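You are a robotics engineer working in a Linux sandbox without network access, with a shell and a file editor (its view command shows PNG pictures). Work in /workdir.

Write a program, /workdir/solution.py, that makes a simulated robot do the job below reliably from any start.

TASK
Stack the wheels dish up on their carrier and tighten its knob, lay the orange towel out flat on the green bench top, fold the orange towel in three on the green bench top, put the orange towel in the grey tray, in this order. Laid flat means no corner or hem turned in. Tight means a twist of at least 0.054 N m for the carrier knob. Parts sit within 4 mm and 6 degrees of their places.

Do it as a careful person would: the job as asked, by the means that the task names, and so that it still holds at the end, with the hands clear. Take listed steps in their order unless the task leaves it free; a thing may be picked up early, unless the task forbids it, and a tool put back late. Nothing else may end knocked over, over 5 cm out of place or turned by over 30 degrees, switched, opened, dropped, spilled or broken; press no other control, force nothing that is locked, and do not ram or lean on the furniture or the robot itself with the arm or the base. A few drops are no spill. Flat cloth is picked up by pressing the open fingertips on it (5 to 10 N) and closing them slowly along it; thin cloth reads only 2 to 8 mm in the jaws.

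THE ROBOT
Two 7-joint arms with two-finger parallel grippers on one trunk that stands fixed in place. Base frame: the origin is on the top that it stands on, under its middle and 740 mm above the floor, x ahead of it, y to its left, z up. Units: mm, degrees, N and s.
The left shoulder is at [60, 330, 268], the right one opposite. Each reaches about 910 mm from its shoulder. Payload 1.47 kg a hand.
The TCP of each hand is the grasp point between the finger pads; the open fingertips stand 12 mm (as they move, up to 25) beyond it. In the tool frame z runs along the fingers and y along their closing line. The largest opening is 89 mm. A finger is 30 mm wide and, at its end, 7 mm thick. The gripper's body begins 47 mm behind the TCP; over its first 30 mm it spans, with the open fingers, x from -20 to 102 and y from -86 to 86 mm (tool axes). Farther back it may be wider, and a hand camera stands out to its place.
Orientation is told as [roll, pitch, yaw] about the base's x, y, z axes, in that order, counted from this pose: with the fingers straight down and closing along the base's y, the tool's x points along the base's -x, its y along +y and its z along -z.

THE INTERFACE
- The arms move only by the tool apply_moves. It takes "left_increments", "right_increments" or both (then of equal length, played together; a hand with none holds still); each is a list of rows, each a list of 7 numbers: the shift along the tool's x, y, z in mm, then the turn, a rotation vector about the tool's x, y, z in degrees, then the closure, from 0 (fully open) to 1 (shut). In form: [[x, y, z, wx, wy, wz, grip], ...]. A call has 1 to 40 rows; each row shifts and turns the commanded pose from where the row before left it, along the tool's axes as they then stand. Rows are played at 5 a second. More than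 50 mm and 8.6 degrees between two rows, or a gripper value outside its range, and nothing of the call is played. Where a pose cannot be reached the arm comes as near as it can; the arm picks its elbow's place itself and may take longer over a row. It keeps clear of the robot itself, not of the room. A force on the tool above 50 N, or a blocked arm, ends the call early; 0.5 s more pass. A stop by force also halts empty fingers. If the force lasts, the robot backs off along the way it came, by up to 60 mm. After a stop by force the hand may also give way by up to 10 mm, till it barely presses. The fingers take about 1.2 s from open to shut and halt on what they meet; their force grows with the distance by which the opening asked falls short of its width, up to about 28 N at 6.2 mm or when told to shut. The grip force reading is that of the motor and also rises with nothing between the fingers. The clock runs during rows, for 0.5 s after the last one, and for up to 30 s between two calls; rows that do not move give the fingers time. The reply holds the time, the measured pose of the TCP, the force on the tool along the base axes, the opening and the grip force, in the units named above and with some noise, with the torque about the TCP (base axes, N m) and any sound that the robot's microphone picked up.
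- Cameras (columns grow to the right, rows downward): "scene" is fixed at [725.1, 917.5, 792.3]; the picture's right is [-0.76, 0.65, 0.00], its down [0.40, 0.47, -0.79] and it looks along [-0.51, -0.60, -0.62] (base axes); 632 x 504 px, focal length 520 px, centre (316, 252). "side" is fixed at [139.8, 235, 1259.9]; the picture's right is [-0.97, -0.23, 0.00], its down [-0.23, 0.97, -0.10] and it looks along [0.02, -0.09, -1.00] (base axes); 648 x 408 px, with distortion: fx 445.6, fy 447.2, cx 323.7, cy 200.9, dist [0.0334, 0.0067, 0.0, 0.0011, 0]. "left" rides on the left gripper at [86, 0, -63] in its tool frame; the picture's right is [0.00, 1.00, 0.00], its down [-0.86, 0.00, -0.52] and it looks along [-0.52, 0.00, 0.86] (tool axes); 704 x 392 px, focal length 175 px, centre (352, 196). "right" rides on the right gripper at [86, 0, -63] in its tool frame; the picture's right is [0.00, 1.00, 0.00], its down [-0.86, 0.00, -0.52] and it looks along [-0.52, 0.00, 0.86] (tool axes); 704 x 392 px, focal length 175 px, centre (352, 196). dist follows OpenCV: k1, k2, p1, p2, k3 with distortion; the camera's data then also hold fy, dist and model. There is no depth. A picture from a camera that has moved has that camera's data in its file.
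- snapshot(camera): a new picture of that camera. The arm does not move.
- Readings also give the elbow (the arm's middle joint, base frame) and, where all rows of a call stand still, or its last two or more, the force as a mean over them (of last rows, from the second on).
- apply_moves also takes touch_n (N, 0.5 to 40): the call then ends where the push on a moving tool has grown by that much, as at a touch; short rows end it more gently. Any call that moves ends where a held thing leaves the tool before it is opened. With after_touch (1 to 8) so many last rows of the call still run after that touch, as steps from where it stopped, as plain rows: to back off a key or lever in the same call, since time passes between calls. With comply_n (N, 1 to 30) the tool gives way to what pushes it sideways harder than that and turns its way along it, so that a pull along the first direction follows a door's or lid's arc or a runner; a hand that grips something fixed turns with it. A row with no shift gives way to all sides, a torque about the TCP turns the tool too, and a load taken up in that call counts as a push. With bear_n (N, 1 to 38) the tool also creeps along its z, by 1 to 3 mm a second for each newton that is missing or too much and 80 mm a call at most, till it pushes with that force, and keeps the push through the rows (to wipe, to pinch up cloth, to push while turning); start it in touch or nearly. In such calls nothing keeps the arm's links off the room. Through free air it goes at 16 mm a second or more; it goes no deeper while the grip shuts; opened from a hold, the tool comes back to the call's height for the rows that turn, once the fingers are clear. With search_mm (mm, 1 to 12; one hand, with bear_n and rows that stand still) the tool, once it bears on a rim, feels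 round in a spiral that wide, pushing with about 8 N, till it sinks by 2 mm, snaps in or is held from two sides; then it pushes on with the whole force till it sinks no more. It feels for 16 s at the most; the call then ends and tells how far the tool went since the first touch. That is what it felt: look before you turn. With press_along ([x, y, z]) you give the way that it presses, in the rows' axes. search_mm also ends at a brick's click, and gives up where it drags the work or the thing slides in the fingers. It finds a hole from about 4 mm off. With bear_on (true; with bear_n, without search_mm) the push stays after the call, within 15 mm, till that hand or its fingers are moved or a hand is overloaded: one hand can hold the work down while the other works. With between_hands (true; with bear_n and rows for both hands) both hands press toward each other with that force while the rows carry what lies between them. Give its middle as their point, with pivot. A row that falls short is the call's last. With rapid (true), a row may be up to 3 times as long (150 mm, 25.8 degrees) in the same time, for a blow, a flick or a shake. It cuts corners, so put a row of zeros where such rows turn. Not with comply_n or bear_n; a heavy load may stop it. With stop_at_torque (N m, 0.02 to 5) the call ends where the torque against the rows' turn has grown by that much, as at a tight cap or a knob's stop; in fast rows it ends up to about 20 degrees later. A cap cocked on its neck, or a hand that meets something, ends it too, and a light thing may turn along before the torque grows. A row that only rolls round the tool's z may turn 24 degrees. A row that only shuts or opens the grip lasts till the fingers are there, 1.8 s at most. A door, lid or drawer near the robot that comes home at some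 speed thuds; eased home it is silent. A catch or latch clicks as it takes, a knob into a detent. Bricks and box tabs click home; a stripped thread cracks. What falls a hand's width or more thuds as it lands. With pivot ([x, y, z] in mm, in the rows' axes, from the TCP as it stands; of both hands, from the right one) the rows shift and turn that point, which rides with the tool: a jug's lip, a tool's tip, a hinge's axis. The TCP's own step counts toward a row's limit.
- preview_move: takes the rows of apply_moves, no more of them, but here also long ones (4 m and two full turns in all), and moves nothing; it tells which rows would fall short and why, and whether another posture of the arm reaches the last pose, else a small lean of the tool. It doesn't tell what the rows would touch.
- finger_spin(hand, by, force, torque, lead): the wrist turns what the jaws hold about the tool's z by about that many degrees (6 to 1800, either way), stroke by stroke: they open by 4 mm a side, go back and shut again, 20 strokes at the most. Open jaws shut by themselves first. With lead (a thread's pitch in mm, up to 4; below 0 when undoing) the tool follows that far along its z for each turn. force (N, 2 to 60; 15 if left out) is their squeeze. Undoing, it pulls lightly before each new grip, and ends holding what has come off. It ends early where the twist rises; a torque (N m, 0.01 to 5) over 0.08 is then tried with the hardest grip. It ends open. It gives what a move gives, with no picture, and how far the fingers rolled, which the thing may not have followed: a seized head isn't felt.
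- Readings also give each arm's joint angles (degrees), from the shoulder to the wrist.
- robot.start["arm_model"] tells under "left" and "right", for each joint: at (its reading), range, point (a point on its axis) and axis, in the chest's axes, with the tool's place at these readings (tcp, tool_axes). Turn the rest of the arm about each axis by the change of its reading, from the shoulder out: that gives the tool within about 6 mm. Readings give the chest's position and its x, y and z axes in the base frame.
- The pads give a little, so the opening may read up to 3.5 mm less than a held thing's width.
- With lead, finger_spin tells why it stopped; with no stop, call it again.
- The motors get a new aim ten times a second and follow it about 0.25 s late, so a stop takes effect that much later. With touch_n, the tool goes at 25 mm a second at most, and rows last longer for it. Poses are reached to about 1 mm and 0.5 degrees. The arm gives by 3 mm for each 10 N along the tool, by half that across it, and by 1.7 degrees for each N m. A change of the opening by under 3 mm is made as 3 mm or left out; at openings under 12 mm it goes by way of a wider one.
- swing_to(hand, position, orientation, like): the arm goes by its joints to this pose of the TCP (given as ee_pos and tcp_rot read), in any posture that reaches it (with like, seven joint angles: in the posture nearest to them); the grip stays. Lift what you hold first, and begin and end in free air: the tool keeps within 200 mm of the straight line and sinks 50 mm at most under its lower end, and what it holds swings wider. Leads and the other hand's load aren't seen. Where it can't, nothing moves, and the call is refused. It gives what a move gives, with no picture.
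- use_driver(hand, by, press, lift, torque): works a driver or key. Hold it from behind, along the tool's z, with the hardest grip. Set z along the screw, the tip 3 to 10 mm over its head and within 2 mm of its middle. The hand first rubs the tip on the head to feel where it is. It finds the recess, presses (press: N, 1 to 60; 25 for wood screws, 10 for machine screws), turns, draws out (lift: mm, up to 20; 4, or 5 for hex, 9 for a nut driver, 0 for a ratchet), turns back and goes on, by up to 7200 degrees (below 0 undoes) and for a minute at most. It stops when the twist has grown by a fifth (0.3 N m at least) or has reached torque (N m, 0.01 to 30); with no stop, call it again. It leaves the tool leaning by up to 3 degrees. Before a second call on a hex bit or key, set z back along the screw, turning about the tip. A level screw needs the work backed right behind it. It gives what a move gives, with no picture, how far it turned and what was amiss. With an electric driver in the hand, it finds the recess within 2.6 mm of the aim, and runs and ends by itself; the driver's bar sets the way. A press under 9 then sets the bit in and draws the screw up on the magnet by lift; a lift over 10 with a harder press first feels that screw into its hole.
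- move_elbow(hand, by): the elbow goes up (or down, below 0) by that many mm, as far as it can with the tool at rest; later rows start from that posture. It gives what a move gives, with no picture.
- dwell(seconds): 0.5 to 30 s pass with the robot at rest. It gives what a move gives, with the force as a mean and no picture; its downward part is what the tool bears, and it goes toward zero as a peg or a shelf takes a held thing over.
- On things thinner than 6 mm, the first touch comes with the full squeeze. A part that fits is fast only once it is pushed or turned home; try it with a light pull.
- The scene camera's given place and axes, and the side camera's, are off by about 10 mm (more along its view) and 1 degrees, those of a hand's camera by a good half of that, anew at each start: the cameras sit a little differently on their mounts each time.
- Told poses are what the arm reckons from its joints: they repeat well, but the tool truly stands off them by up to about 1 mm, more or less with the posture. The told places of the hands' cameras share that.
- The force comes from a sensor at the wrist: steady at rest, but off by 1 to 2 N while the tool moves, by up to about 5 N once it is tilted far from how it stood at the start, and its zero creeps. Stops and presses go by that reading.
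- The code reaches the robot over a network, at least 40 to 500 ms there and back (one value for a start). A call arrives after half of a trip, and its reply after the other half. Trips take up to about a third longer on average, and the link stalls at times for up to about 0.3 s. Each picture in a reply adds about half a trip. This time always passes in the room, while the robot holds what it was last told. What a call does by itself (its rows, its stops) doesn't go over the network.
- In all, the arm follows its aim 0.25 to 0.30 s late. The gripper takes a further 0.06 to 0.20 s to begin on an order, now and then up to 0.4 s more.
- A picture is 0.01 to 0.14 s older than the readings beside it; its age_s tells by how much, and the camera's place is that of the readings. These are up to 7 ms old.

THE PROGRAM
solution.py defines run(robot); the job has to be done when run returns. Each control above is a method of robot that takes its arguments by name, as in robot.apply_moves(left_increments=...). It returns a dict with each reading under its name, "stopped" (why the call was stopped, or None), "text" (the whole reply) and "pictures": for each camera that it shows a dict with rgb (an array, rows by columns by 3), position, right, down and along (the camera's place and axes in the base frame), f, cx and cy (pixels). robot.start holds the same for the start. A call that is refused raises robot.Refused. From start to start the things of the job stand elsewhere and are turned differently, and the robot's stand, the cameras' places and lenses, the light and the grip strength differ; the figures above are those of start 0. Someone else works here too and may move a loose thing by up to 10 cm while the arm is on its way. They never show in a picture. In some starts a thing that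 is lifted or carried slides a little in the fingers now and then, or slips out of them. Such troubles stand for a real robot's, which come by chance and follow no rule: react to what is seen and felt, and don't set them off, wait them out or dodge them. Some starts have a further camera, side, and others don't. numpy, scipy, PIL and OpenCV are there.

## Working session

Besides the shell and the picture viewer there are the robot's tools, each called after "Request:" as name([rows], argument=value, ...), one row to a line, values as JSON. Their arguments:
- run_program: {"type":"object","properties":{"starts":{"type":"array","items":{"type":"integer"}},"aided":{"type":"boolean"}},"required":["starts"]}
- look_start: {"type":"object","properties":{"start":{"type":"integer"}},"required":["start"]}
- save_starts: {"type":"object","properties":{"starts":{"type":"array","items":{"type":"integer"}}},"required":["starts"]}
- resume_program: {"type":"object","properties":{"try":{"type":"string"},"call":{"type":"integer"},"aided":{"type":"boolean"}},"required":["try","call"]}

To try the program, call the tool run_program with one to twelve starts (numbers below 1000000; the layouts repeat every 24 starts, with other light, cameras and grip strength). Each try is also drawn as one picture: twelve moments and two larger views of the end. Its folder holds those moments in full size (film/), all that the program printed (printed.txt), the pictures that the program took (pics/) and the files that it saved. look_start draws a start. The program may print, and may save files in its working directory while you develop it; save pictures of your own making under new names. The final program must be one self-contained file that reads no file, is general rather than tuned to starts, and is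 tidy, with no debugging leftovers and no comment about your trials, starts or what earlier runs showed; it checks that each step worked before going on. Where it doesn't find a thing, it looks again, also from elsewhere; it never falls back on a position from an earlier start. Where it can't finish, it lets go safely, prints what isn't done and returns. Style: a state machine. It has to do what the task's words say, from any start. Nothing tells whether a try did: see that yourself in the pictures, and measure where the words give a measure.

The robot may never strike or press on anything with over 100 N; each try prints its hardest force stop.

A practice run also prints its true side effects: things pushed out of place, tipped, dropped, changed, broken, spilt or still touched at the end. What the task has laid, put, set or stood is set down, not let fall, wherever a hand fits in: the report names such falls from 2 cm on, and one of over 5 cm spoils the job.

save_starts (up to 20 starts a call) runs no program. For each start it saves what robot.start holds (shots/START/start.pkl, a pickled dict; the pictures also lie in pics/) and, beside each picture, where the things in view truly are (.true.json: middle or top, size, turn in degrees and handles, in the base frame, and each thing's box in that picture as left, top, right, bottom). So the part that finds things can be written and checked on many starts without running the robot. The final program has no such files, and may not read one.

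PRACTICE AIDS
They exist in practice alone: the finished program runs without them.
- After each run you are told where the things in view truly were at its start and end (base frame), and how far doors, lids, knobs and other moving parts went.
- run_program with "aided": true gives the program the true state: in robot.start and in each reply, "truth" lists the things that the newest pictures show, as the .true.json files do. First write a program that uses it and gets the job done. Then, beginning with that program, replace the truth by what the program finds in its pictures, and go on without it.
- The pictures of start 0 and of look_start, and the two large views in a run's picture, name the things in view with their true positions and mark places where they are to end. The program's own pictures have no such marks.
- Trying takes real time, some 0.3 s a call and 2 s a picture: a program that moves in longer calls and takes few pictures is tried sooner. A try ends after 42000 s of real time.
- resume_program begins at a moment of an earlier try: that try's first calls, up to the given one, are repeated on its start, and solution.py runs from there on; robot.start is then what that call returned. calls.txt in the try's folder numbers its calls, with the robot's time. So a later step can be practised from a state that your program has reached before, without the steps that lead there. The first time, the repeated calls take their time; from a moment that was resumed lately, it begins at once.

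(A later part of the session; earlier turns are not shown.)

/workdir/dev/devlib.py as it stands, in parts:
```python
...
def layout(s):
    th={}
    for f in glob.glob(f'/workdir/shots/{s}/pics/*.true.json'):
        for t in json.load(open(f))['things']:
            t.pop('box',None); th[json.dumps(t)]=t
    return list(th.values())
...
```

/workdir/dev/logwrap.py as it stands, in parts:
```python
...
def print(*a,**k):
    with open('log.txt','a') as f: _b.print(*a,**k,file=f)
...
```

```bash
cd /workdir; cat src/b_vision.py
```

```text
# ------------------------------------------------------------------------------------ vision

class View:
    """A picture with its camera, corrected by `mount` (shift and rotation vector, camera axes)."""

    def __init__(self, picture, mount=np.zeros(6)):
        self.picture = picture
        self.position, self.axes = mounted(*told_place(picture), mount)
        self.focal = np.array([picture["f"], picture.get("fy", picture["f"])])
        self.middle = np.array([picture["cx"], picture["cy"]]) - 0.5
        image = cv2.GaussianBlur(np.asarray(picture["rgb"], np.float32), (0, 0), 0.7)
        self.red, self.green, self.blue = cv2.split(image)

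    def project(self, points):
        local = (points - self.position) @ self.axes
        return self.middle + self.focal * local[..., :2] / np.maximum(local[..., 2:], 1.0)

    def on_plane(self, pixels, z):
        """Where the rays through these pixels meet the level z, in plan."""
        flat = (np.asarray(pixels, float) - self.middle) / self.focal
        rays = flat @ self.axes[:, :2].T + self.axes[:, 2]
        return self.position[:2] + rays[..., :2] * (z - self.position[2]) / np.minimum(rays[..., 2:], -1e-3)

    def sample(self, image, points, outside=np.nan):
        pixels = np.clip(self.project(points), -1e4, 1e4).astype(np.float32)
        grid = pixels.reshape(pixels.shape[0], -1, 2)
        values = cv2.remap(np.asarray(image, np.float32), grid, None, cv2.INTER_LINEAR, borderValue=outside)
        return values.reshape(pixels.shape[:-1])

    def shows(self, points):
        """Whether the points lie within the picture and clear of the hand's own fingers."""
        column, row = np.moveaxis(self.project(points), -1, 0)
        aside, below = np.abs(column - self.middle[0]) / self.focal[0], (row - self.middle[1]) / self.focal[1]
        inside = (np.minimum(column, row) > 2) & (column < self.red.shape[1] - 3) & (row < self.red.shape[0] - 3)
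        return inside & ((below < 0.24) | (aside > 0.45 + below))

    def greenness(self):
        return np.clip(np.minimum(2 * self.green - self.red - self.blue, 5 * (self.green - self.red)), 0, None)

    def warmth(self):
        return (self.red - self.green - 0.6 * np.maximum(self.green - self.blue, 0)) / (self.red + 15)

    def bench_mask(self):
        return (self.greenness() > 0.17 * self.green + 2) & (self.blue > 0.55 * self.green) & (self.green > 35)

    def hub_mask(self):
        return (self.blue < 0.72 * self.green - 8) & (self.green > 0.83 * self.red) & (self.green < 1.1 * self.red)

    def knob_mask(self):
        return (self.warmth() > 0.28) & (self.green - self.blue < 0.16 * (self.red - self.blue))

    def dark_mask(self):
        return ~self.bench_mask() & ~self.towel_mask() & (self.green < 135)

    def towel_mask(self):
        return self.warmth() > 0.15


def told_place(picture):
    axes = np.column_stack([picture["right"], picture["down"], picture["along"]])
    return np.array(picture["position"], float), axes


def mounted(position, axes, mount):
    return position + axes @ mount[:3], axes @ Rotation.from_rotvec(mount[3:], degrees=True).as_matrix()


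def blobs(mask, least):
    """The pixels (column, row) of each patch of the mask, the largest first."""
    _, labels, stats, _ = cv2.connectedComponentsWithStats(mask.astype(np.uint8))
    sizes = stats[1:, cv2.CC_STAT_AREA]
    return [np.argwhere(labels == index + 1)[:, ::-1] for index in np.argsort(-sizes)[:20] if sizes[index] >= least]


def level_grid(low, high, cell, z):
    x, y = np.meshgrid(np.arange(low[0], high[0], cell), np.arange(low[1], high[1], cell))
    return np.stack([x, y, np.full_like(x, z)], -1)


Fit = namedtuple("Fit", "centre angle grown share")


def round_rim(radius):
    normals = compass(np.arange(0.0, 360.0, 4.0))
    return radius * normals, normals


def oblong_rim(long_side, short_side):
    points, normals = [], []
    for angle in (0.0, 90.0, 180.0, 270.0):
        for t in np.linspace(-0.85, 0.85, 22):
            points.append((compass(angle) + t * compass(angle + 90)) * [long_side / 2, short_side / 2])
            normals.append(compass(angle))
    return np.array(points), np.array(normals)


def turned(points, angle):
    return np.asarray(points) @ np.array([compass(angle), compass(angle + 90)])


def fit_prism(view, feature, rim, heights, centre, angle=0.0, reach=8.0):
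    """Fit the silhouette of an upright prism to where `feature` falls off most steeply outward."""
    centre, grown, share = np.array(centre[:2], float), 0.0, 0.0
    for span in (reach, reach / 2, 0.0):
        arms, normals = turned(rim[0], angle), turned(rim[1], angle)
        facing = ((view.position[:2] - centre - arms) * normals).sum(1) > 0
        points = np.column_stack([centre + arms, np.where(facing, *heights)])
        outward = np.column_stack([normals, np.zeros(len(normals))])
        per_mm = np.maximum(length(view.project(points + outward) - view.project(points)), 0.1)
        offsets = np.maximum(span, 2.5 / per_mm)[:, None] * np.linspace(-1, 1, 41)
        profile = view.sample(feature, points[:, None] + offsets[..., None] * outward[:, None])
        fall = np.nan_to_num(profile[:, :-4] - profile[:, 4:]).clip(0)
        steepest = fall.argmax(1)
        near = np.abs(offsets[:, 2:-2] - offsets[np.arange(len(fall)), steepest + 2][:, None]) * per_mm[:, None] < 2.0
        mass = (fall - 0.5 * fall.max(1, keepdims=True)).clip(0) * near + 1e-9
        found = (mass * offsets[:, 2:-2]).sum(1) / mass.sum(1)
        slope = fall.max(1) / ((offsets[:, 4] - offsets[:, 0]) * per_mm)
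        clear = slope > max(0.3 * np.percentile(slope, 75), 2.5)
        if clear.sum() < 12:
            return Fit(centre, angle, grown, 0.0)
        lever = np.radians(arms[:, 0] * normals[:, 1] - arms[:, 1] * normals[:, 0])
        terms = np.column_stack([normals, lever, np.ones(len(normals))])
        change, scale = np.zeros(4), np.maximum(0.5, 0.6 / per_mm)
        for softness in (8.0, 4.0, 2.0, 1.0, 1.0, 1.0):
            weights = clear / scale ** 2 / (1 + ((found - terms @ change) / (softness * scale)) ** 2) ** 2
            prior = np.diag([1e-6, 1e-6, 1e-6, 0.02 * weights.sum() + 1e-6])
            change = np.linalg.solve(terms.T * weights @ terms + prior, terms.T * weights @ found)
        centre, angle, grown = centre + change[:2], angle + change[2], change[3]
        share = np.mean(clear & (np.abs(found - terms @ change) < 1.6 * scale))
    return Fit(centre, angle, grown, share)


def fit_hub(view, centre, z=HUB_HEIGHT):
    return fit_prism(view, view.red + view.green - 1.5 * view.blue, round_rim(HUB_RADIUS), (z, z), centre, reach=6.0)


def fit_knob(view, centre, z=0.0):
    heights = (z + KNOB_NECK, z + KNOB_HEIGHT)
    return fit_prism(view, view.red - view.green, round_rim(KNOB_RADIUS), heights, centre, reach=6.0)


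def fit_foot(view, centre):
    return fit_prism(view, -view.green - 2 * view.greenness(), round_rim(FOOT_RADIUS), (0.0, FOOT_HEIGHT), centre)


class Bench:
    """The outline of the green top, as far as the views show it."""

    def __init__(self, views):
        points = [view.on_plane(patch, 0.0) for view in views for patch in blobs(view.bench_mask(), 1500)]
        if not points:
            raise Setback("the bench top is not in view")
        points = np.concatenate(points)
        points = points[length(points) < 1500].astype(np.float32)
        self.corners = cv2.convexHull(points)[:, 0].astype(float)
        self.inward = turned(unit(np.roll(self.corners, -1, 0) - self.corners), 90.0)
        self.low, self.high = self.corners.min(0), self.corners.max(0)

    def margin(self, points):
        """How far inside the outline the points lie."""
        return (points[..., :2] @ self.inward.T - (self.corners * self.inward).sum(1)).min(-1)


def ring_share(view, mask, centre, radius, z):
    """How much of a level circle the mask covers."""
    ring = centre + round_rim(radius)[0]
    return view.sample(mask, np.column_stack([ring, np.full(len(ring), z)]), 0.0).mean()


def find_hubs(view, bench, z=HUB_HEIGHT):
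    """Fits of the yellow hubs at this level."""
    fits = []
    for patch in blobs(view.hub_mask(), 25):
        points = view.on_plane(patch, z)
        centre = (points.min(0) + points.max(0)) / 2
        if bench.margin(centre) > -10 and 28 < np.ptp(points, axis=0).max() < 65:
            fit = fit_hub(view, centre, z)
            if fit.share > 0.6 and abs(fit.grown) < 2.5 and all(length(fit.centre - f.centre) > 30 for f in fits):
                fits.append(fit)
    return fits


def patch_middle(mask, near):
    """The pixel in the middle of the mask's patch around the given pixel; NaN where there is none."""
    whole = cv2.morphologyEx(mask.astype(np.uint8), cv2.MORPH_OPEN, np.ones((2, 2)))
    moments = [cv2.moments(cv2.convexHull(patch.astype(np.float32))) for patch in blobs(whole, 150)]
    middles = [np.array([m["m10"], m["m01"]]) / m["m00"] for m in moments if m["m00"] > 0]
    return next((middle for middle in middles if length(middle - near) < 25.0), np.full(2, np.nan))


def find_knobs(view, bench):
    fits = []
    for patch in blobs(view.knob_mask(), 15):
        points = view.on_plane(patch, KNOB_HEIGHT - 4.0)
        if bench.margin(points.mean(0)) > -10 and 18 < np.ptp(points, axis=0).max() < 75:
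            fit = fit_knob(view, points.mean(0))
            red = ring_share(view, view.knob_mask(), fit.centre, 9.0, KNOB_HEIGHT)
            on_hub = ring_share(view, view.hub_mask(), fit.centre, 24.0, KNOB_HEIGHT)
            if fit.share > 0.6 and abs(fit.grown) < 2.5 and red > 0.7 and on_hub < 0.3:
                fits.append(fit)
    return fits


def is_foot(view, fit, least_share):
    green = ring_share(view, view.bench_mask(), fit.centre, FOOT_RADIUS - 9.0, FOOT_HEIGHT / 2)
    return fit.share > least_share and -3.5 < fit.grown < 1.5 and green < 0.17 and view.shows(at_height(fit.centre, 0.0))


def count_stack(view, carrier):
    """How many wheels are on the carrier, by the level at which a hub fits over its foot."""
    misfits = [4.0]
    for count in range(1, WHEEL_COUNT + 1):
        fit = fit_hub(view, carrier, hub_level(count))
        seen = fit.share > 0.45 and ring_share(view, view.hub_mask(), fit.centre, 19.0, hub_level(count)) > 0.4
        misfits.append(0.5 * length(fit.centre - carrier) + abs(fit.grown) if seen else math.inf)
    return int(np.argmin(misfits))


def hub_level(count):
    """Height of the top hub when so many wheels are on the carrier."""
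    return FOOT_HEIGHT + (count - 1) * WHEEL_HEIGHT + HUB_HEIGHT


def shape_match(evidence, shape, cell):
    """At each cell of a plan, the mean evidence within the shape less that just around it."""
    reach = cell * math.ceil((length(np.array(shape.half)) + shape.radius + 22.0) / cell)
    gap = shape.gap(level_grid((-reach, -reach), (reach + 1, reach + 1), cell, 0.0))
    inside, around = gap < 0, (gap >= 0) & (gap < 22.0)
    return cv2.filter2D(evidence, -1, inside / inside.sum() - around / around.sum(), borderType=cv2.BORDER_CONSTANT)


def find_carriers(view, bench):
    """Fits of the carrier's dark round foot, bare or under its wheels."""
    cell = 3.0
    grid = level_grid(bench.low, bench.high, cell, 0.0)
    dark = view.dark_mask()
    covered = np.minimum(view.sample(dark, grid, 0.0), view.sample(dark, grid + [0, 0, FOOT_HEIGHT], 0.0))
    match = shape_match(covered * (bench.margin(grid) > 0), Block((0, 0), FOOT_RADIUS - 2.0, 0.0), cell)
    places = list(grid[(match == cv2.dilate(match, np.ones((15, 15)))) & (match > 0.55) & view.shows(grid)][:12])
    places += [fit.centre for count in range(WHEEL_COUNT) for fit in find_hubs(view, bench, hub_level(count + 1))]
    fits = [fit_foot(view, place) for place in places
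            if min(block.gap(place) for block in TRUNK + PEDESTALS) > FOOT_RADIUS - 10]
    return [fit for fit in fits if is_foot(view, fit, 0.57)]


def find_towels(view, bench):
    fits = []
    for patch in blobs(view.towel_mask(), 300):
        points = view.on_plane(patch, 10.0)
        points = points[bench.margin(points) > 0]
        if len(points) > len(patch) / 2 and cv2.contourArea(cv2.convexHull(points.astype(np.float32))) > 6000.0:
            fits.append(Fit(points.mean(0), 0.0, 0.0, min(len(points) / 8000.0, 1.0)))
    return fits


def tray_outline(tray):
    return Block(tray.centre, 0.0, TRAY_HEIGHT, (TRAY_LENGTH / 2, TRAY_WIDTH / 2), tray.angle)


def tray_walls(tray):
    sides = ((TRAY_LENGTH, TRAY_WIDTH), (TRAY_WIDTH, TRAY_LENGTH)) * 2
    return [Block(tray.centre + compass(tray.angle + 90.0 * index) * (across / 2 - 2.5), 0.0, TRAY_HEIGHT,
                  (2.5, along / 2), tray.angle + 90.0 * index) for index, (across, along) in enumerate(sides)]


def find_trays(view, bench):
    cell = 6.0
    grid = level_grid(bench.low, bench.high, cell, TRAY_HEIGHT - 5)
    grey = ~view.bench_mask() & (view.green > 40) & (np.abs(view.red - view.blue) < 0.3 * view.green)
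    evidence = view.sample(grey * 1.0 - view.bench_mask(), grid, 0.0) * (bench.margin(grid) > 0)
    best = (-math.inf, None, None)
    for angle in np.arange(-90.0, 90.0, 4.0):
        match = shape_match(evidence, tray_outline(Fit((0, 0), angle, 0.0, 0.0)), cell)
        if match.max() > best[0]:
            best = (match.max(), grid.reshape(-1, 3)[match.argmax()], angle)
    fit = fit_prism(view, -150 * view.greenness() / (view.green + 20), oblong_rim(TRAY_LENGTH, TRAY_WIDTH),
                    (0.0, TRAY_HEIGHT), best[1], best[2], reach=20.0)
    return [fit] if best[0] > 1.1 and fit.share > 0.5 and abs(fit.grown) < 8.0 else []


Corner = namedtuple("Corner", "point inward angle arms merit index")
Oblong = namedtuple("Oblong", "centre angle length width")


def oblong_corners(oblong, inset=0.0):
    """Far left, far right, near left and near right corner, looking along the oblong's angle."""
    half = np.array([oblong.length, oblong.width]) / 2 - inset
    return oblong.centre + turned(np.array([(1, 1), (1, -1), (-1, 1), (-1, -1)]) * half, oblong.angle)


class Outline:
    """The towel's outline in plan, counterclockwise, as one view shows it."""

    STEP = 2.0

    def __init__(self, view, near, z=2.0):
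        grid = level_grid(near - 330.0, near + 330.0, 1.0, z)
        mask = (view.sample(view.warmth(), grid, -1.0) > 0.12).astype(np.uint8)
        loops = cv2.findContours(mask, cv2.RETR_EXTERNAL, cv2.CHAIN_APPROX_NONE)[0]
        loop = max(loops, key=cv2.contourArea, default=None)
        if loop is None or cv2.contourArea(loop) < 6000.0:
            raise Setback("the towel is not where it was")
        closed = np.concatenate([loop[:1, 0], loop[::-1, 0]]) + grid[0, 0, :2]
        run = np.concatenate([[0.0], np.cumsum(length(np.diff(closed, axis=0)))])
        points = np.stack([np.interp(np.arange(0.0, run[-1], self.STEP), run, axis) for axis in closed.T], -1)
        self.points = (np.roll(points, 1, 0) + 2 * points + np.roll(points, -1, 0)) / 4
        self.area = cv2.contourArea(loop)
        self.is_whole = view.shows(np.column_stack([points, np.full(len(points), z)])).all()
        centre, sides, angle = cv2.minAreaRect(self.points.astype(np.float32))
        self.box = Oblong(np.array(centre), wrap(angle + 90.0 * (sides[1] > sides[0]), 180.0), max(sides), min(sides))

    def depth(self, point):
        """How far inside the outline the point lies."""
        return cv2.pointPolygonTest(self.points.astype(np.float32), tuple(map(float, point[:2])), True)

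    def corners(self):
        """The tips of the outline; their merit is near 1 where they look like a corner of the cloth."""
        points = self.points
        turn = wrap(bearing(np.roll(points, -9, 0) - points) - bearing(points - np.roll(points, 9, 0)))
        peaks = (turn > 32.0) & (turn == np.max([np.roll(turn, by) for by in range(-8, 9)], axis=0))
        corners = []
        for index in np.flatnonzero(peaks):
            sides = [points[(index + way * np.arange(2, 46)) % len(points)] for way in (1, -1)]
            arms = [unit(side[10] - side[1]) for side in sides]
            straight = [self.straight_run(side) for side in sides]
            angle = (bearing(arms[1]) - bearing(arms[0])) % 360.0
            merit = math.exp(-((angle - 88.0) / 26.0) ** 2) * (0.3 + 0.4 * min(straight) + 0.3 * max(straight))
            corners.append(Corner(points[index], compass(bearing(arms[0]) + angle / 2), angle, arms, merit, index))
        return corners

    @staticmethod
    def straight_run(side):
        """The part of a stretch of outline that runs straight from its start."""
        for end in range(4, len(side)):
            if np.abs((side[:end] - side[0]) @ turned(unit(side[end] - side[0]), 90.0)).max() > 2.5:
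                return end / len(side)
        return 1.0


class HandEye:
    """Works out how the hand cameras really sit, from hubs seen from several poses."""

    SPREAD = np.array([6.0, 6.0, 8.0, 0.8, 0.8, 0.8])

    def __init__(self):
        self.mount = {hand: np.zeros(6) for hand in HANDS}
        self.marks = {hand: [] for hand in HANDS}
        self.sightings = {hand: [] for hand in HANDS}

    def is_known(self, hand):
        return len(self.sightings[hand]) >= 2 * len(self.marks[hand]) + 2

    def learn(self, hand, view, fits):
        marks = self.marks[hand]
        for fit in fits:
            if fit.share < 0.85:
                continue
            gate = (0.03 if self.is_known(hand) else 0.12) * length(at_height(fit.centre, 0) - view.position)
            gaps = [length(mark - fit.centre) for mark in marks] + [gate]
            index = int(np.argmin(gaps))
            if index == len(marks):
                marks.append(fit.centre)
            pixel = view.project(at_height(fit.centre, HUB_HEIGHT))
            self.sightings[hand].append((index, *told_place(view.picture), pixel))
        if len(self.sightings[hand]) > len(marks):
            self.solve(hand, view)

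    def solve(self, hand, lens):
        index, positions, axes, pixels = (np.array(column) for column in zip(*self.sightings[hand]))

        def misses(unknowns):
            places, turns = mounted(positions, axes, unknowns[:6])
            hubs = np.column_stack([unknowns[6:].reshape(-1, 2)[index], np.full(len(index), HUB_HEIGHT)])
            local = ((hubs - places)[:, None] @ turns)[:, 0]
            miss = (lens.middle + lens.focal * local[:, :2] / local[:, 2:] - pixels) / (0.25 + 40.0 / local[:, 2:])
            return np.concatenate([miss.ravel(), unknowns[:6] / self.SPREAD])

        guess = np.concatenate([self.mount[hand], np.ravel(self.marks[hand])])
        answer = least_squares(misses, guess, loss="soft_l1", f_scale=2.0, max_nfev=25).x
        self.mount[hand], self.marks[hand] = answer[:6], list(answer[6:].reshape(-1, 2))
```

```bash
cd /workdir; for f in dev/build.sh dev/ed.py dev/logwrap.py dev/brief.py dev/show.py dev/devlib.py dev/fake.py tmp/p1.py tmp/tw.py; do echo "=== $f"; cat $f; done; ls dev tmp runs | head -150
```

```text
=== dev/build.sh
#!/bin/bash
# build.sh dev|final
cd /workdir
if [ "$1" = final ]; then cat src/[a-z]_*.py | grep -v '"DEV\|# DEV' > solution.py; else cat src/[a-z]_*.py dev/logwrap.py $2 > solution.py; fi
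python3 -m py_compile solution.py && wc -l solution.py
=== dev/ed.py
def sub(path,*pairs):
    p='/workdir/src/'+path; s=open(p).read()
    for a,b in zip(pairs[::2],pairs[1::2]):
        if isinstance(a,tuple):
            i=s.index(a[0]); j=s.index(a[1],i+1) if a[1] else len(s); s=s[:i]+b+s[j:]
        else:
            assert s.count(a)==1,(s.count(a),a); s=s.replace(a,b)
    open(p,'w').write(s)
=== dev/logwrap.py

import os as _os, json as _json, time as _time, builtins as _b
_t0=_time.time()
def print(*a,**k):
    with open('log.txt','a') as f: _b.print(*a,**k,file=f)
class _Logged:
    def __init__(s,r): s._r=r; s.start=r.start; s.Refused=r.Refused; s.truth=r.start.get('truth'); s.n=0; s._w('start',{},r.start)
    def _w(s,name,kw,r):
        if r.get('truth'): s.truth=r['truth']
        with open('calls.json','a') as f: f.write(_json.dumps(dict(n=s.n,name=name,kw=kw,wall=round(_time.time()-_t0,1),r={k:v for k,v in r.items() if k!='pictures'}),default=lambda o:o.tolist())+'\n')
    def __getattr__(s,name):
        fn=getattr(s._r,name)
        def call(**kw):
            s.n+=1; r=fn(**kw); s._w(name,kw,r); return r
        return call
_run=run
def run(robot):
    try: _run(_Logged(robot))
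    except Exception:
        import traceback; print(traceback.format_exc()); raise
=== dev/brief.py
import sys,glob,re,os,json
for d in sorted(glob.glob(f'/workdir/runs/{sys.argv[1]}*'),key=lambda d:int(re.search(r'start(\d+)',d).group(1))):
    if not os.path.exists(d+'/log.txt'): continue
    o=[]
    for l in open(d+'/log.txt'):
        w=l.split()
        if not w: continue
        if w[0]=='DEV' and w[1].isupper(): o.append(''.join(x[0]+x[1].lower() for x in w[1].split('_'))+w[2])
        elif w[0]=='DEV' and w[1]=='slid': o.append('s%.1f'%float(w[2]))
        elif w[0]=='DEV': 
            if len(sys.argv)>3: o.append('{'+' '.join(w[1:])[:150]+'}')
        else: o.append('['+l.strip()[:110]+']')
    last=json.loads(open(d+'/calls.json').readlines()[-1])
    print(os.path.basename(d),'wall',last['wall'],' '.join(o)[:int(sys.argv[2]) if len(sys.argv)>2 else 900]); print()
=== dev/show.py
import sys; sys.path.insert(0,'/workdir/dev')
from devlib import *
run=glob.glob('/workdir/runs/'+sys.argv[1])[0]; a,b=int(sys.argv[2]),int(sys.argv[3]); hs=sys.argv[4] if len(sys.argv)>4 else 'lr'; J='j' in hs
I=lambda v:'['+' '.join('%.0f'%x for x in v)+']'
F=lambda v:'['+' '.join('%.1f'%x for x in v)+']'
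for c in calls(run):
    if not a<=c['n']<=b: continue
    r=c['r']; kw={k:(len(v) if 'incr' in k else v) for k,v in c['kw'].items()}; kw=' '.join(f"{k.replace('_increments','')}={v}" for k,v in kw.items())
    if c['name']=='snapshot':
        print(c['n'],'snap',kw,[ (t['name'][-7:],I(t['centre']),t.get('tilt'),t.get('yaw')) for t in r.get('truth',[]) if 'centre' in t and 'tray' not in t['name'] and 'towel' not in t['name']] if 't' in hs else '',
              [([I(p) for p in t['own_corners']],t['lies_open'],t['top_z']) for t in r.get('truth',[]) if 'towel' in t['name']] if 'c' in hs else ''); continue
    o=f"{c['n']} t={r['clock']:.0f} {c['name'][:6]} {kw}"
    for h in('left','right'):
        if h[0] in hs and (h in kw or c['name']!='apply_moves'): o+=f" |{h[0]} {F(r[h+'_ee_pos'])} {I(r[h+'_tcp_rot'])} w{r[h+'_gripper_width']}"+(f" J{I(r[h+'_joint angles'])} E{I(r[h+'_elbow'])}" if J else f" F{F(r[h+'_contact_force'])} Tz{r[h+'_wrist_torque'][2]} g{r[h+'_finger_force']:.0f}")
    print(o,(r['stopped'] or '')[:70], '; '.join(l[:200] for l in r['text'].split('\n') if not l.startswith(('left_','right_','chest','clock','stopped','hardest','stops so')) and 'joints allow' not in l))
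=== dev/devlib.py
import sys,glob,json,os,pickle,numpy as np,cv2
np.set_printoptions(precision=1,suppress=True,linewidth=200)
def load():
    import types
    m=types.ModuleType('sol'); sys.modules['sol']=m
    for f in sorted(glob.glob('/workdir/src/[a-z]_*.py')): exec(compile(open(f).read(),f,'exec'),m.__dict__)
    return m
def pic(f):
    d=json.load(open(f[:-4]+'.json')); d={k:(np.array(v) if isinstance(v,list) else v) for k,v in d.items()}; d['rgb']=cv2.imread(f)[:,:,::-1].copy(); return d
def calls(run): return [json.loads(l) for l in open(run+'/calls.json')]
def shots(run):
    """(file, camera, last reading, truth, call number) for each snapshot of a run"""
    fs=[f for f in sorted(glob.glob(run+'/pics/*.png'),key=lambda f:int(os.path.basename(f).split('_')[0])) if '/000_' not in f]; out=[];k=0
    for c in calls(run):
        if 'left_ee_pos' in c['r']: last=c['r']
        if c['name']=='snapshot' and k<len(fs):
            out.append((fs[k],c['kw']['camera'],last,c['r'].get('truth'),c['n'])); k+=1
    return out
def layout(s):
    th={}
    for f in glob.glob(f'/workdir/shots/{s}/pics/*.true.json'):
        for t in json.load(open(f))['things']:
            t.pop('box',None); th[json.dumps(t)]=t
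    return list(th.values())
def grid(ims,cols):
    H=max(i.shape[0] for i in ims);W=max(i.shape[1] for i in ims)
    M=np.zeros((-(-len(ims)//cols)*H,cols*W,3),np.uint8)
    for k,i in enumerate(ims): M[k//cols*H:k//cols*H+i.shape[0],k%cols*W:k%cols*W+i.shape[1]]=i
    return M
=== dev/fake.py
"""kinematic stand-in for offline planner checks"""
import sys; sys.path.insert(0,'/workdir/dev')
from devlib import *
S=load()
def truth_cell(s):
    d=pickle.load(open(f'/workdir/shots/{s}/start.pkl','rb')); L=layout(s)
    class R: start=d; Refused=RuntimeError; n=0
    c=S.Cell(R)
    T=lambda n:[t for t in L if t['name']==n and 'centre' in t]
    P=lambda t:np.array(t['centre'][:2])
    c.wheels=[P(t) for t in T('dish wheel')]; c.knob=P(T('carrier knob')[0]); c.carrier=P(T('wheel carrier')[0]); c.towel=P(T('orange towel')[0])
    t=T('grey tray')[0]; c.tray=S.Fit(P(t),S.wrap(t['yaw']+90,180),0,1)
    b=[t for t in L if t['name']=='green bench top'][0]; y=b['top'][1]
    B=S.Bench.__new__(S.Bench); B.corners=np.array([[535,y-645],[535,y+645],[-175,y+645],[-175,y-645.]]); B.inward=S.turned(S.unit(np.roll(B.corners,-1,0)-B.corners),90.); B.low,B.high=B.corners.min(0),B.corners.max(0); c.bench=B
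    c.truth=L
    return c
=== tmp/p1.py
import sys,time; sys.path.insert(0,'dev')
from fake import *
for s in range(20):
    c=truth_cell(s); W=S.CarrierWork(c); o=f'{s}:'; A=c.arms
    for h in S.HANDS: A.aim[h]=S.parked(h)
    t0=time.time()
    for k in range(5):
        c.stacked=k
        g,p,direct=W.choose_grasp(); r1,h1=W.pick_heading(g,p)
        other=S.Body(S.OTHER[g.hand],S.parked(S.OTHER[g.hand]),89)
        m1,_=A.route(g.hand,S.grasp_pose(g,p,42,h1),c.blocks(),89,0,other)
        A.aim[g.hand]=S.grasp_pose(g,p,50,h1); r2,h2=W.rod_heading(g)
        c.wheels=[w for w in c.wheels if S.length(w-p)>1]
        if k==4: c.knob=None
        goal=S.grasp_pose(g,c.carrier,151,h2); m2,_=A.route(g.hand,goal,c.blocks(),56,g.part.radius,other); A.aim[g.hand]=goal; A.aim[S.OTHER[g.hand]]=S.parked(S.OTHER[g.hand])
        o+=f" | {g.hand[0]}{g.tilt:3.0f} {'' if direct else 'RELAY'} {r1:3.0f} {r2:3.0f}"+(f' route {m1:.0f} {m2:.0f}' if min(m1,m2)<0 else '')
    if direct: a,b=W.stroke_range(g.hand,goal); o+=f' stroke {b-a:.0f}'
    print(o,round(time.time()-t0,1))
=== tmp/tw.py
import sys; sys.path.insert(0,'dev')
from devlib import *
S=load(); ims=[]; keep={}
for run in sorted(glob.glob('runs/005*')):
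    best=None
    for f,cam,last,tr,n in shots(run):
        t=[x for x in tr if x['name']=='orange towel']
        if not t: continue
        v=S.View(pic(f)) if (n<22 or abs(last[cam+'_ee_pos'][2]-230)<3) else None
        if v is None: continue
        t=t[0]; px=v.project(np.array(t['corners']+t['own_corners'])); 
        if px[:,1].min()<3 or px[:,1].max()>235: continue
        d=np.linalg.norm(v.position-t['centre'])+np.linalg.norm(v.position[:2]-t['centre'][:2])
        if best is None or d<best[0]: best=(d,v,t,f)
    _,v,t,f=best; c=np.array(t['centre'][:2]); keep[int(run.split('start')[1])]=f
    g=S.level_grid(c-190,c+190,1.0,3.0); im=np.dstack([v.sample(v.picture['rgb'][...,k],g,0) for k in (2,1,0)]).astype(np.uint8)
    im=np.ascontiguousarray(im.transpose(1,0,2)[::-1,::-1]); P=lambda p:(int(190-(p[1]-c[1])),int(190-(p[0]-c[0])))
    O=S.Outline(v,c)
    for k in O.corners(): cv2.line(im,P(k.point),P(k.point+18*k.inward),(255,255,255)); cv2.putText(im,'%d/%.1f'%(k.angle,k.merit),P(k.point),0,.35,(0,0,0))
    cv2.putText(im,run[-7:]+str(O.is_whole),(4,14),0,.5,(255,255,255)); ims.append(im)
cv2.imwrite('tmp/a.png',grid(ims,4)); json.dump(keep,open('tmp/towelviews.json','w'))
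dev:
base0.py
brief.py
build.sh
devlib.py
e1.py
e2.py
e3.py
ed.py
fake.py
logwrap.py
mont.py
show.py

runs:
002_start8
003_start12
003_start14
003_start19
003_start8
004_start104
004_start11
004_start13
004_start19
004_start32
004_start56
004_start8
004_start80
005_start0
005_start1
005_start10
005_start12
005_start14
005_start16
005_start17
005_start18
005_start19
005_start3
005_start5
005_start8

tmp:
a.png
b.png
col.py
ik.py
lay.py
m0.png
m12.png
m18.png
m6.png
ov.py
p1.py
towelviews.json
tw.py
v1.py
v2.py
v3.py
v4.py
v5.py
v6.py
```

```bash
cd /workdir; cat dev/e3.py | head -120; python3 tmp/tw.py; python3 - <<'E'
import sys; sys.path.insert(0,'dev')
from devlib import *
for t in layout(8):
    if 'towel' in t['name'] or 'tray' in t['name'] or 'bench' in t['name']: print(t)
E
ls runs/004_start8 runs/004_start8/film runs/003_start8
```

```text
import os,random
def tool(yaw,lean=(0,0)):
    # lean: horizontal vector (deg) toward which the wrist leans
    return Rot.from_rotvec(np.radians([-lean[1],lean[0],0])).as_matrix()@down(yaw)
def at(p,R,d=24.2): return np.array(p,float)-R[:,2]*d
def cloth(b,robot):
    w0=random.choice([34,50]); print('w0',w0)
    for rnd in range(2):
        t=towel(b); c=np.array(t['own_corners'])[:,:2]
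        cl,cr=c[2],c[3]; e=unit(cl-cr); n=np.array([e[1],-e[0]])
        ins=w0/2+(3 if rnd==0 else random.choice([3,-6])); print('ins',ins)
        gl=cl-e*15-n*ins; gr=cr+e*15-n*ins; yl=ang(n)-90; yr=ang(n)+90
        if rnd==0: gl=np.array([472.,-25])
        b.move('over',left=swing(b,'left',[*(gl+e*30),100],yl,G(w0)),right=swing(b,'right',[*(gr-e*30),100],yr,G(w0)),rapid=True)
        f=lambda g:[dict(p=[*g,60]),dict(p=[*g,30],v=15),dict(p=[*g,tip(w0)-.5],v=4),dict(g=G(14),n=3),dict(g=1),dict()]
        b.move('pinch',left=f(gl),right=f(gr))
        b.move('lift',left=dict(d=[0,0,50]),right=dict(d=[0,0,50]))
        b.snap('left'); b.snap('right'); towel(b)
        y=-85; s=np.linalg.norm(gl-gr)/2-5
        P=lambda x,yy,z,yaw,l,**k:dict(p=at([x,yy,z],tool(yaw,(l,0))),R=tool(yaw,(l,0)),**k)
        b.move('up',left=P(280,y+s,350,-90,20),right=P(280,y-s,350,90,20))
        b.move('stretch',left=dict(d=[0,150-s,0],v=4),right=dict(d=[0,s-150,0],v=4),touch_n=1.5)
        b.snap('scene'); towel(b)
        yl,yr=b.pos('left')[1]-2,b.pos('right')[1]+2
        f=lambda y,a:[P(170,y,310,a,20,v=25),P(450,y,40,a,20,v=25),P(480,y,5,a,0,n=4)]
        b.move('lay',left=f(yl,-90),right=f(yr,90))
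        b.snap('scene'); towel(b)
        f=[dict(g=G(50)),dict(d=[0,0,80])]
        b.move('open',left=f,right=f)
        b.move('look',left=swing(b,'left',[450,200,200],-90,G(34)),right=swing(b,'right',[340,y+50,200],90,0,31),rapid=True)
        b.snap('right'); towel(b); b.snap('scene')
def wheels(b,robot):
    W=[np.array(t['centre']) for t in b.things('dish wheel')]
    C=np.array(b.things('wheel carrier')[0]['centre']); K=np.array(b.things('carrier knob')[0]['centre'])
    h='right'; b.move('park',left=swing(b,'left',[200,700,300],180,0),rapid=True)
    for i,w in enumerate(W):
        yaw=az(h,w)+100; R=down(yaw,-22); off=R@np.array([-4,0,12.])
        b.move('over',**{h:swing(b,h,w-off+[0,0,150],yaw,0,-22)},rapid=True)
        b.move('grip',**{h:[dict(p=w-off+[0,0,30],R=R),dict(p=w-off+[0,0,8],v=12),dict(g=1),dict()]}); b.snap(h)
        b.go(h,'lift',d=[0,0,150])
        yaw=az(h,C)+100; R=down(yaw,-22); off=R@np.array([-4,0,12.])
        b.move('carry',**{h:swing(b,h,np.array([*C[:2],165])-off,yaw,1,-22)},rapid=True)
        b.move('fine',**{h:[dict(p=np.array([*C[:2],153])-off,R=R),dict()]}); b.snap(h); print(b.things('dish wheel'))
        r=b.go(h,'down',p=np.array([*C[:2],130])-off,R=R,v=4,kw=dict(touch_n=4))
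        if r['stopped']: r=b.go(h,'search',n=5,kw=dict(bear_n=8,search_mm=4)); print(r['text'])
        b.go(h,'down',p=np.array([*C[:2],42+26*i])-off,R=R,v=20)
        b.go(h,'down',d=[0,0,-20],v=4,kw=dict(touch_n=4)); b.snap(h); b.snap('scene'); print(b.things('dish wheel'))
        b.move('open',**{h:[dict(g=0),dict(p=np.array([*C[:2],175])-off)]})
    yaw=az(h,K)+100
    b.move('over',**{h:swing(b,h,[*K[:2],170],yaw,G(55))},rapid=True)
    b.move('grip',**{h:[dict(p=[*K[:2],50],R=down(yaw)),dict(p=[*K[:2],29],v=12),dict(g=1),dict()]}); b.snap(h)
    b.go(h,'lift',d=[0,0,150]); yaw=az(h,C)+180
    b.move('carry',**{h:swing(b,h,[*C[:2],175],yaw,1)},rapid=True)
    b.move('fine',**{h:[dict(p=[*C[:2],162],R=down(yaw)),dict()]}); b.snap(h); print(b.things('carrier knob'),b.things('wheel carrier'))
    b.go(h,'down',p=[*C[:2],140],R=down(yaw),v=2,kw=dict(touch_n=3)); b.snap(h); print(b.things('carrier knob'))
    for k in range(4):
        r=b.take(robot.finger_spin(hand=h,by=720,force=15,torque=0.08,lead=1.25),'spin',[h]); print([l for l in r['text'].split('\n') if not l.startswith(('left','right_','chest'))],[k for k in r if not k.startswith(('left','right'))]); b.grip[h]=G(r[h+'_gripper_width'])
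        b.snap(h); print(b.things('carrier knob'),b.things('wheel carrier'))
        if r['stopped']: break
    b.move('open',**{h:[dict(g=0),dict(d=[0,0,80])]}); b.snap(h)
def run(robot):
    b=Bot(robot); print('wall',time.time(),os.getcwd())
    (cloth if b.things('wheel carrier')[0]['centre'][1]>260 else wheels)(b,robot)
{'name': 'orange towel', 'centre': [339.0, -73.0, 14.0], 'corners': [[494.0, -5.0, 1.0], [234.0, -62.0, 1.0], [251.0, -173.0, 14.0], [414.0, -189.0, 1.0]], 'top_z': 61.0, 'own_corners': [[258.0, -155.0, 4.0], [234.0, -62.0, 1.0], [480.0, -51.0, 1.0], [414.0, -189.0, 1.0]], 'lies_open': 0.43}
{'name': 'green bench top', 'top': [180.0, -20.0, 0.0], 'size': [1290.0, 710.0], 'yaw': 90.0}
{'name': 'grey tray', 'top': [332.0, -366.0, 4.0], 'size': [190.0, 320.0], 'yaw': 82.0}
{'name': 'grey tray', 'centre': [332.0, -366.0, 13.0], 'size': [200.0, 330.0, 25.0], 'yaw': 82.0, 'tilt': 0, 'foot_top_z': [0.0, 25.0]}
runs/003_start8:
calls.txt
film
film.png
pics
printed.txt
solution.py

runs/004_start8:
calls.json
calls.txt
film
film.png
log.txt
pics
printed.txt
solution.py

runs/004_start8/film:
00_0s.png
01_14s.png
02_20s.png
03_26s.png
04_26s.png
05_30s.png
06_48s.png
07_48s.png
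08_54s.png
09_54s.png
10_61s.png
11_61s.png
```

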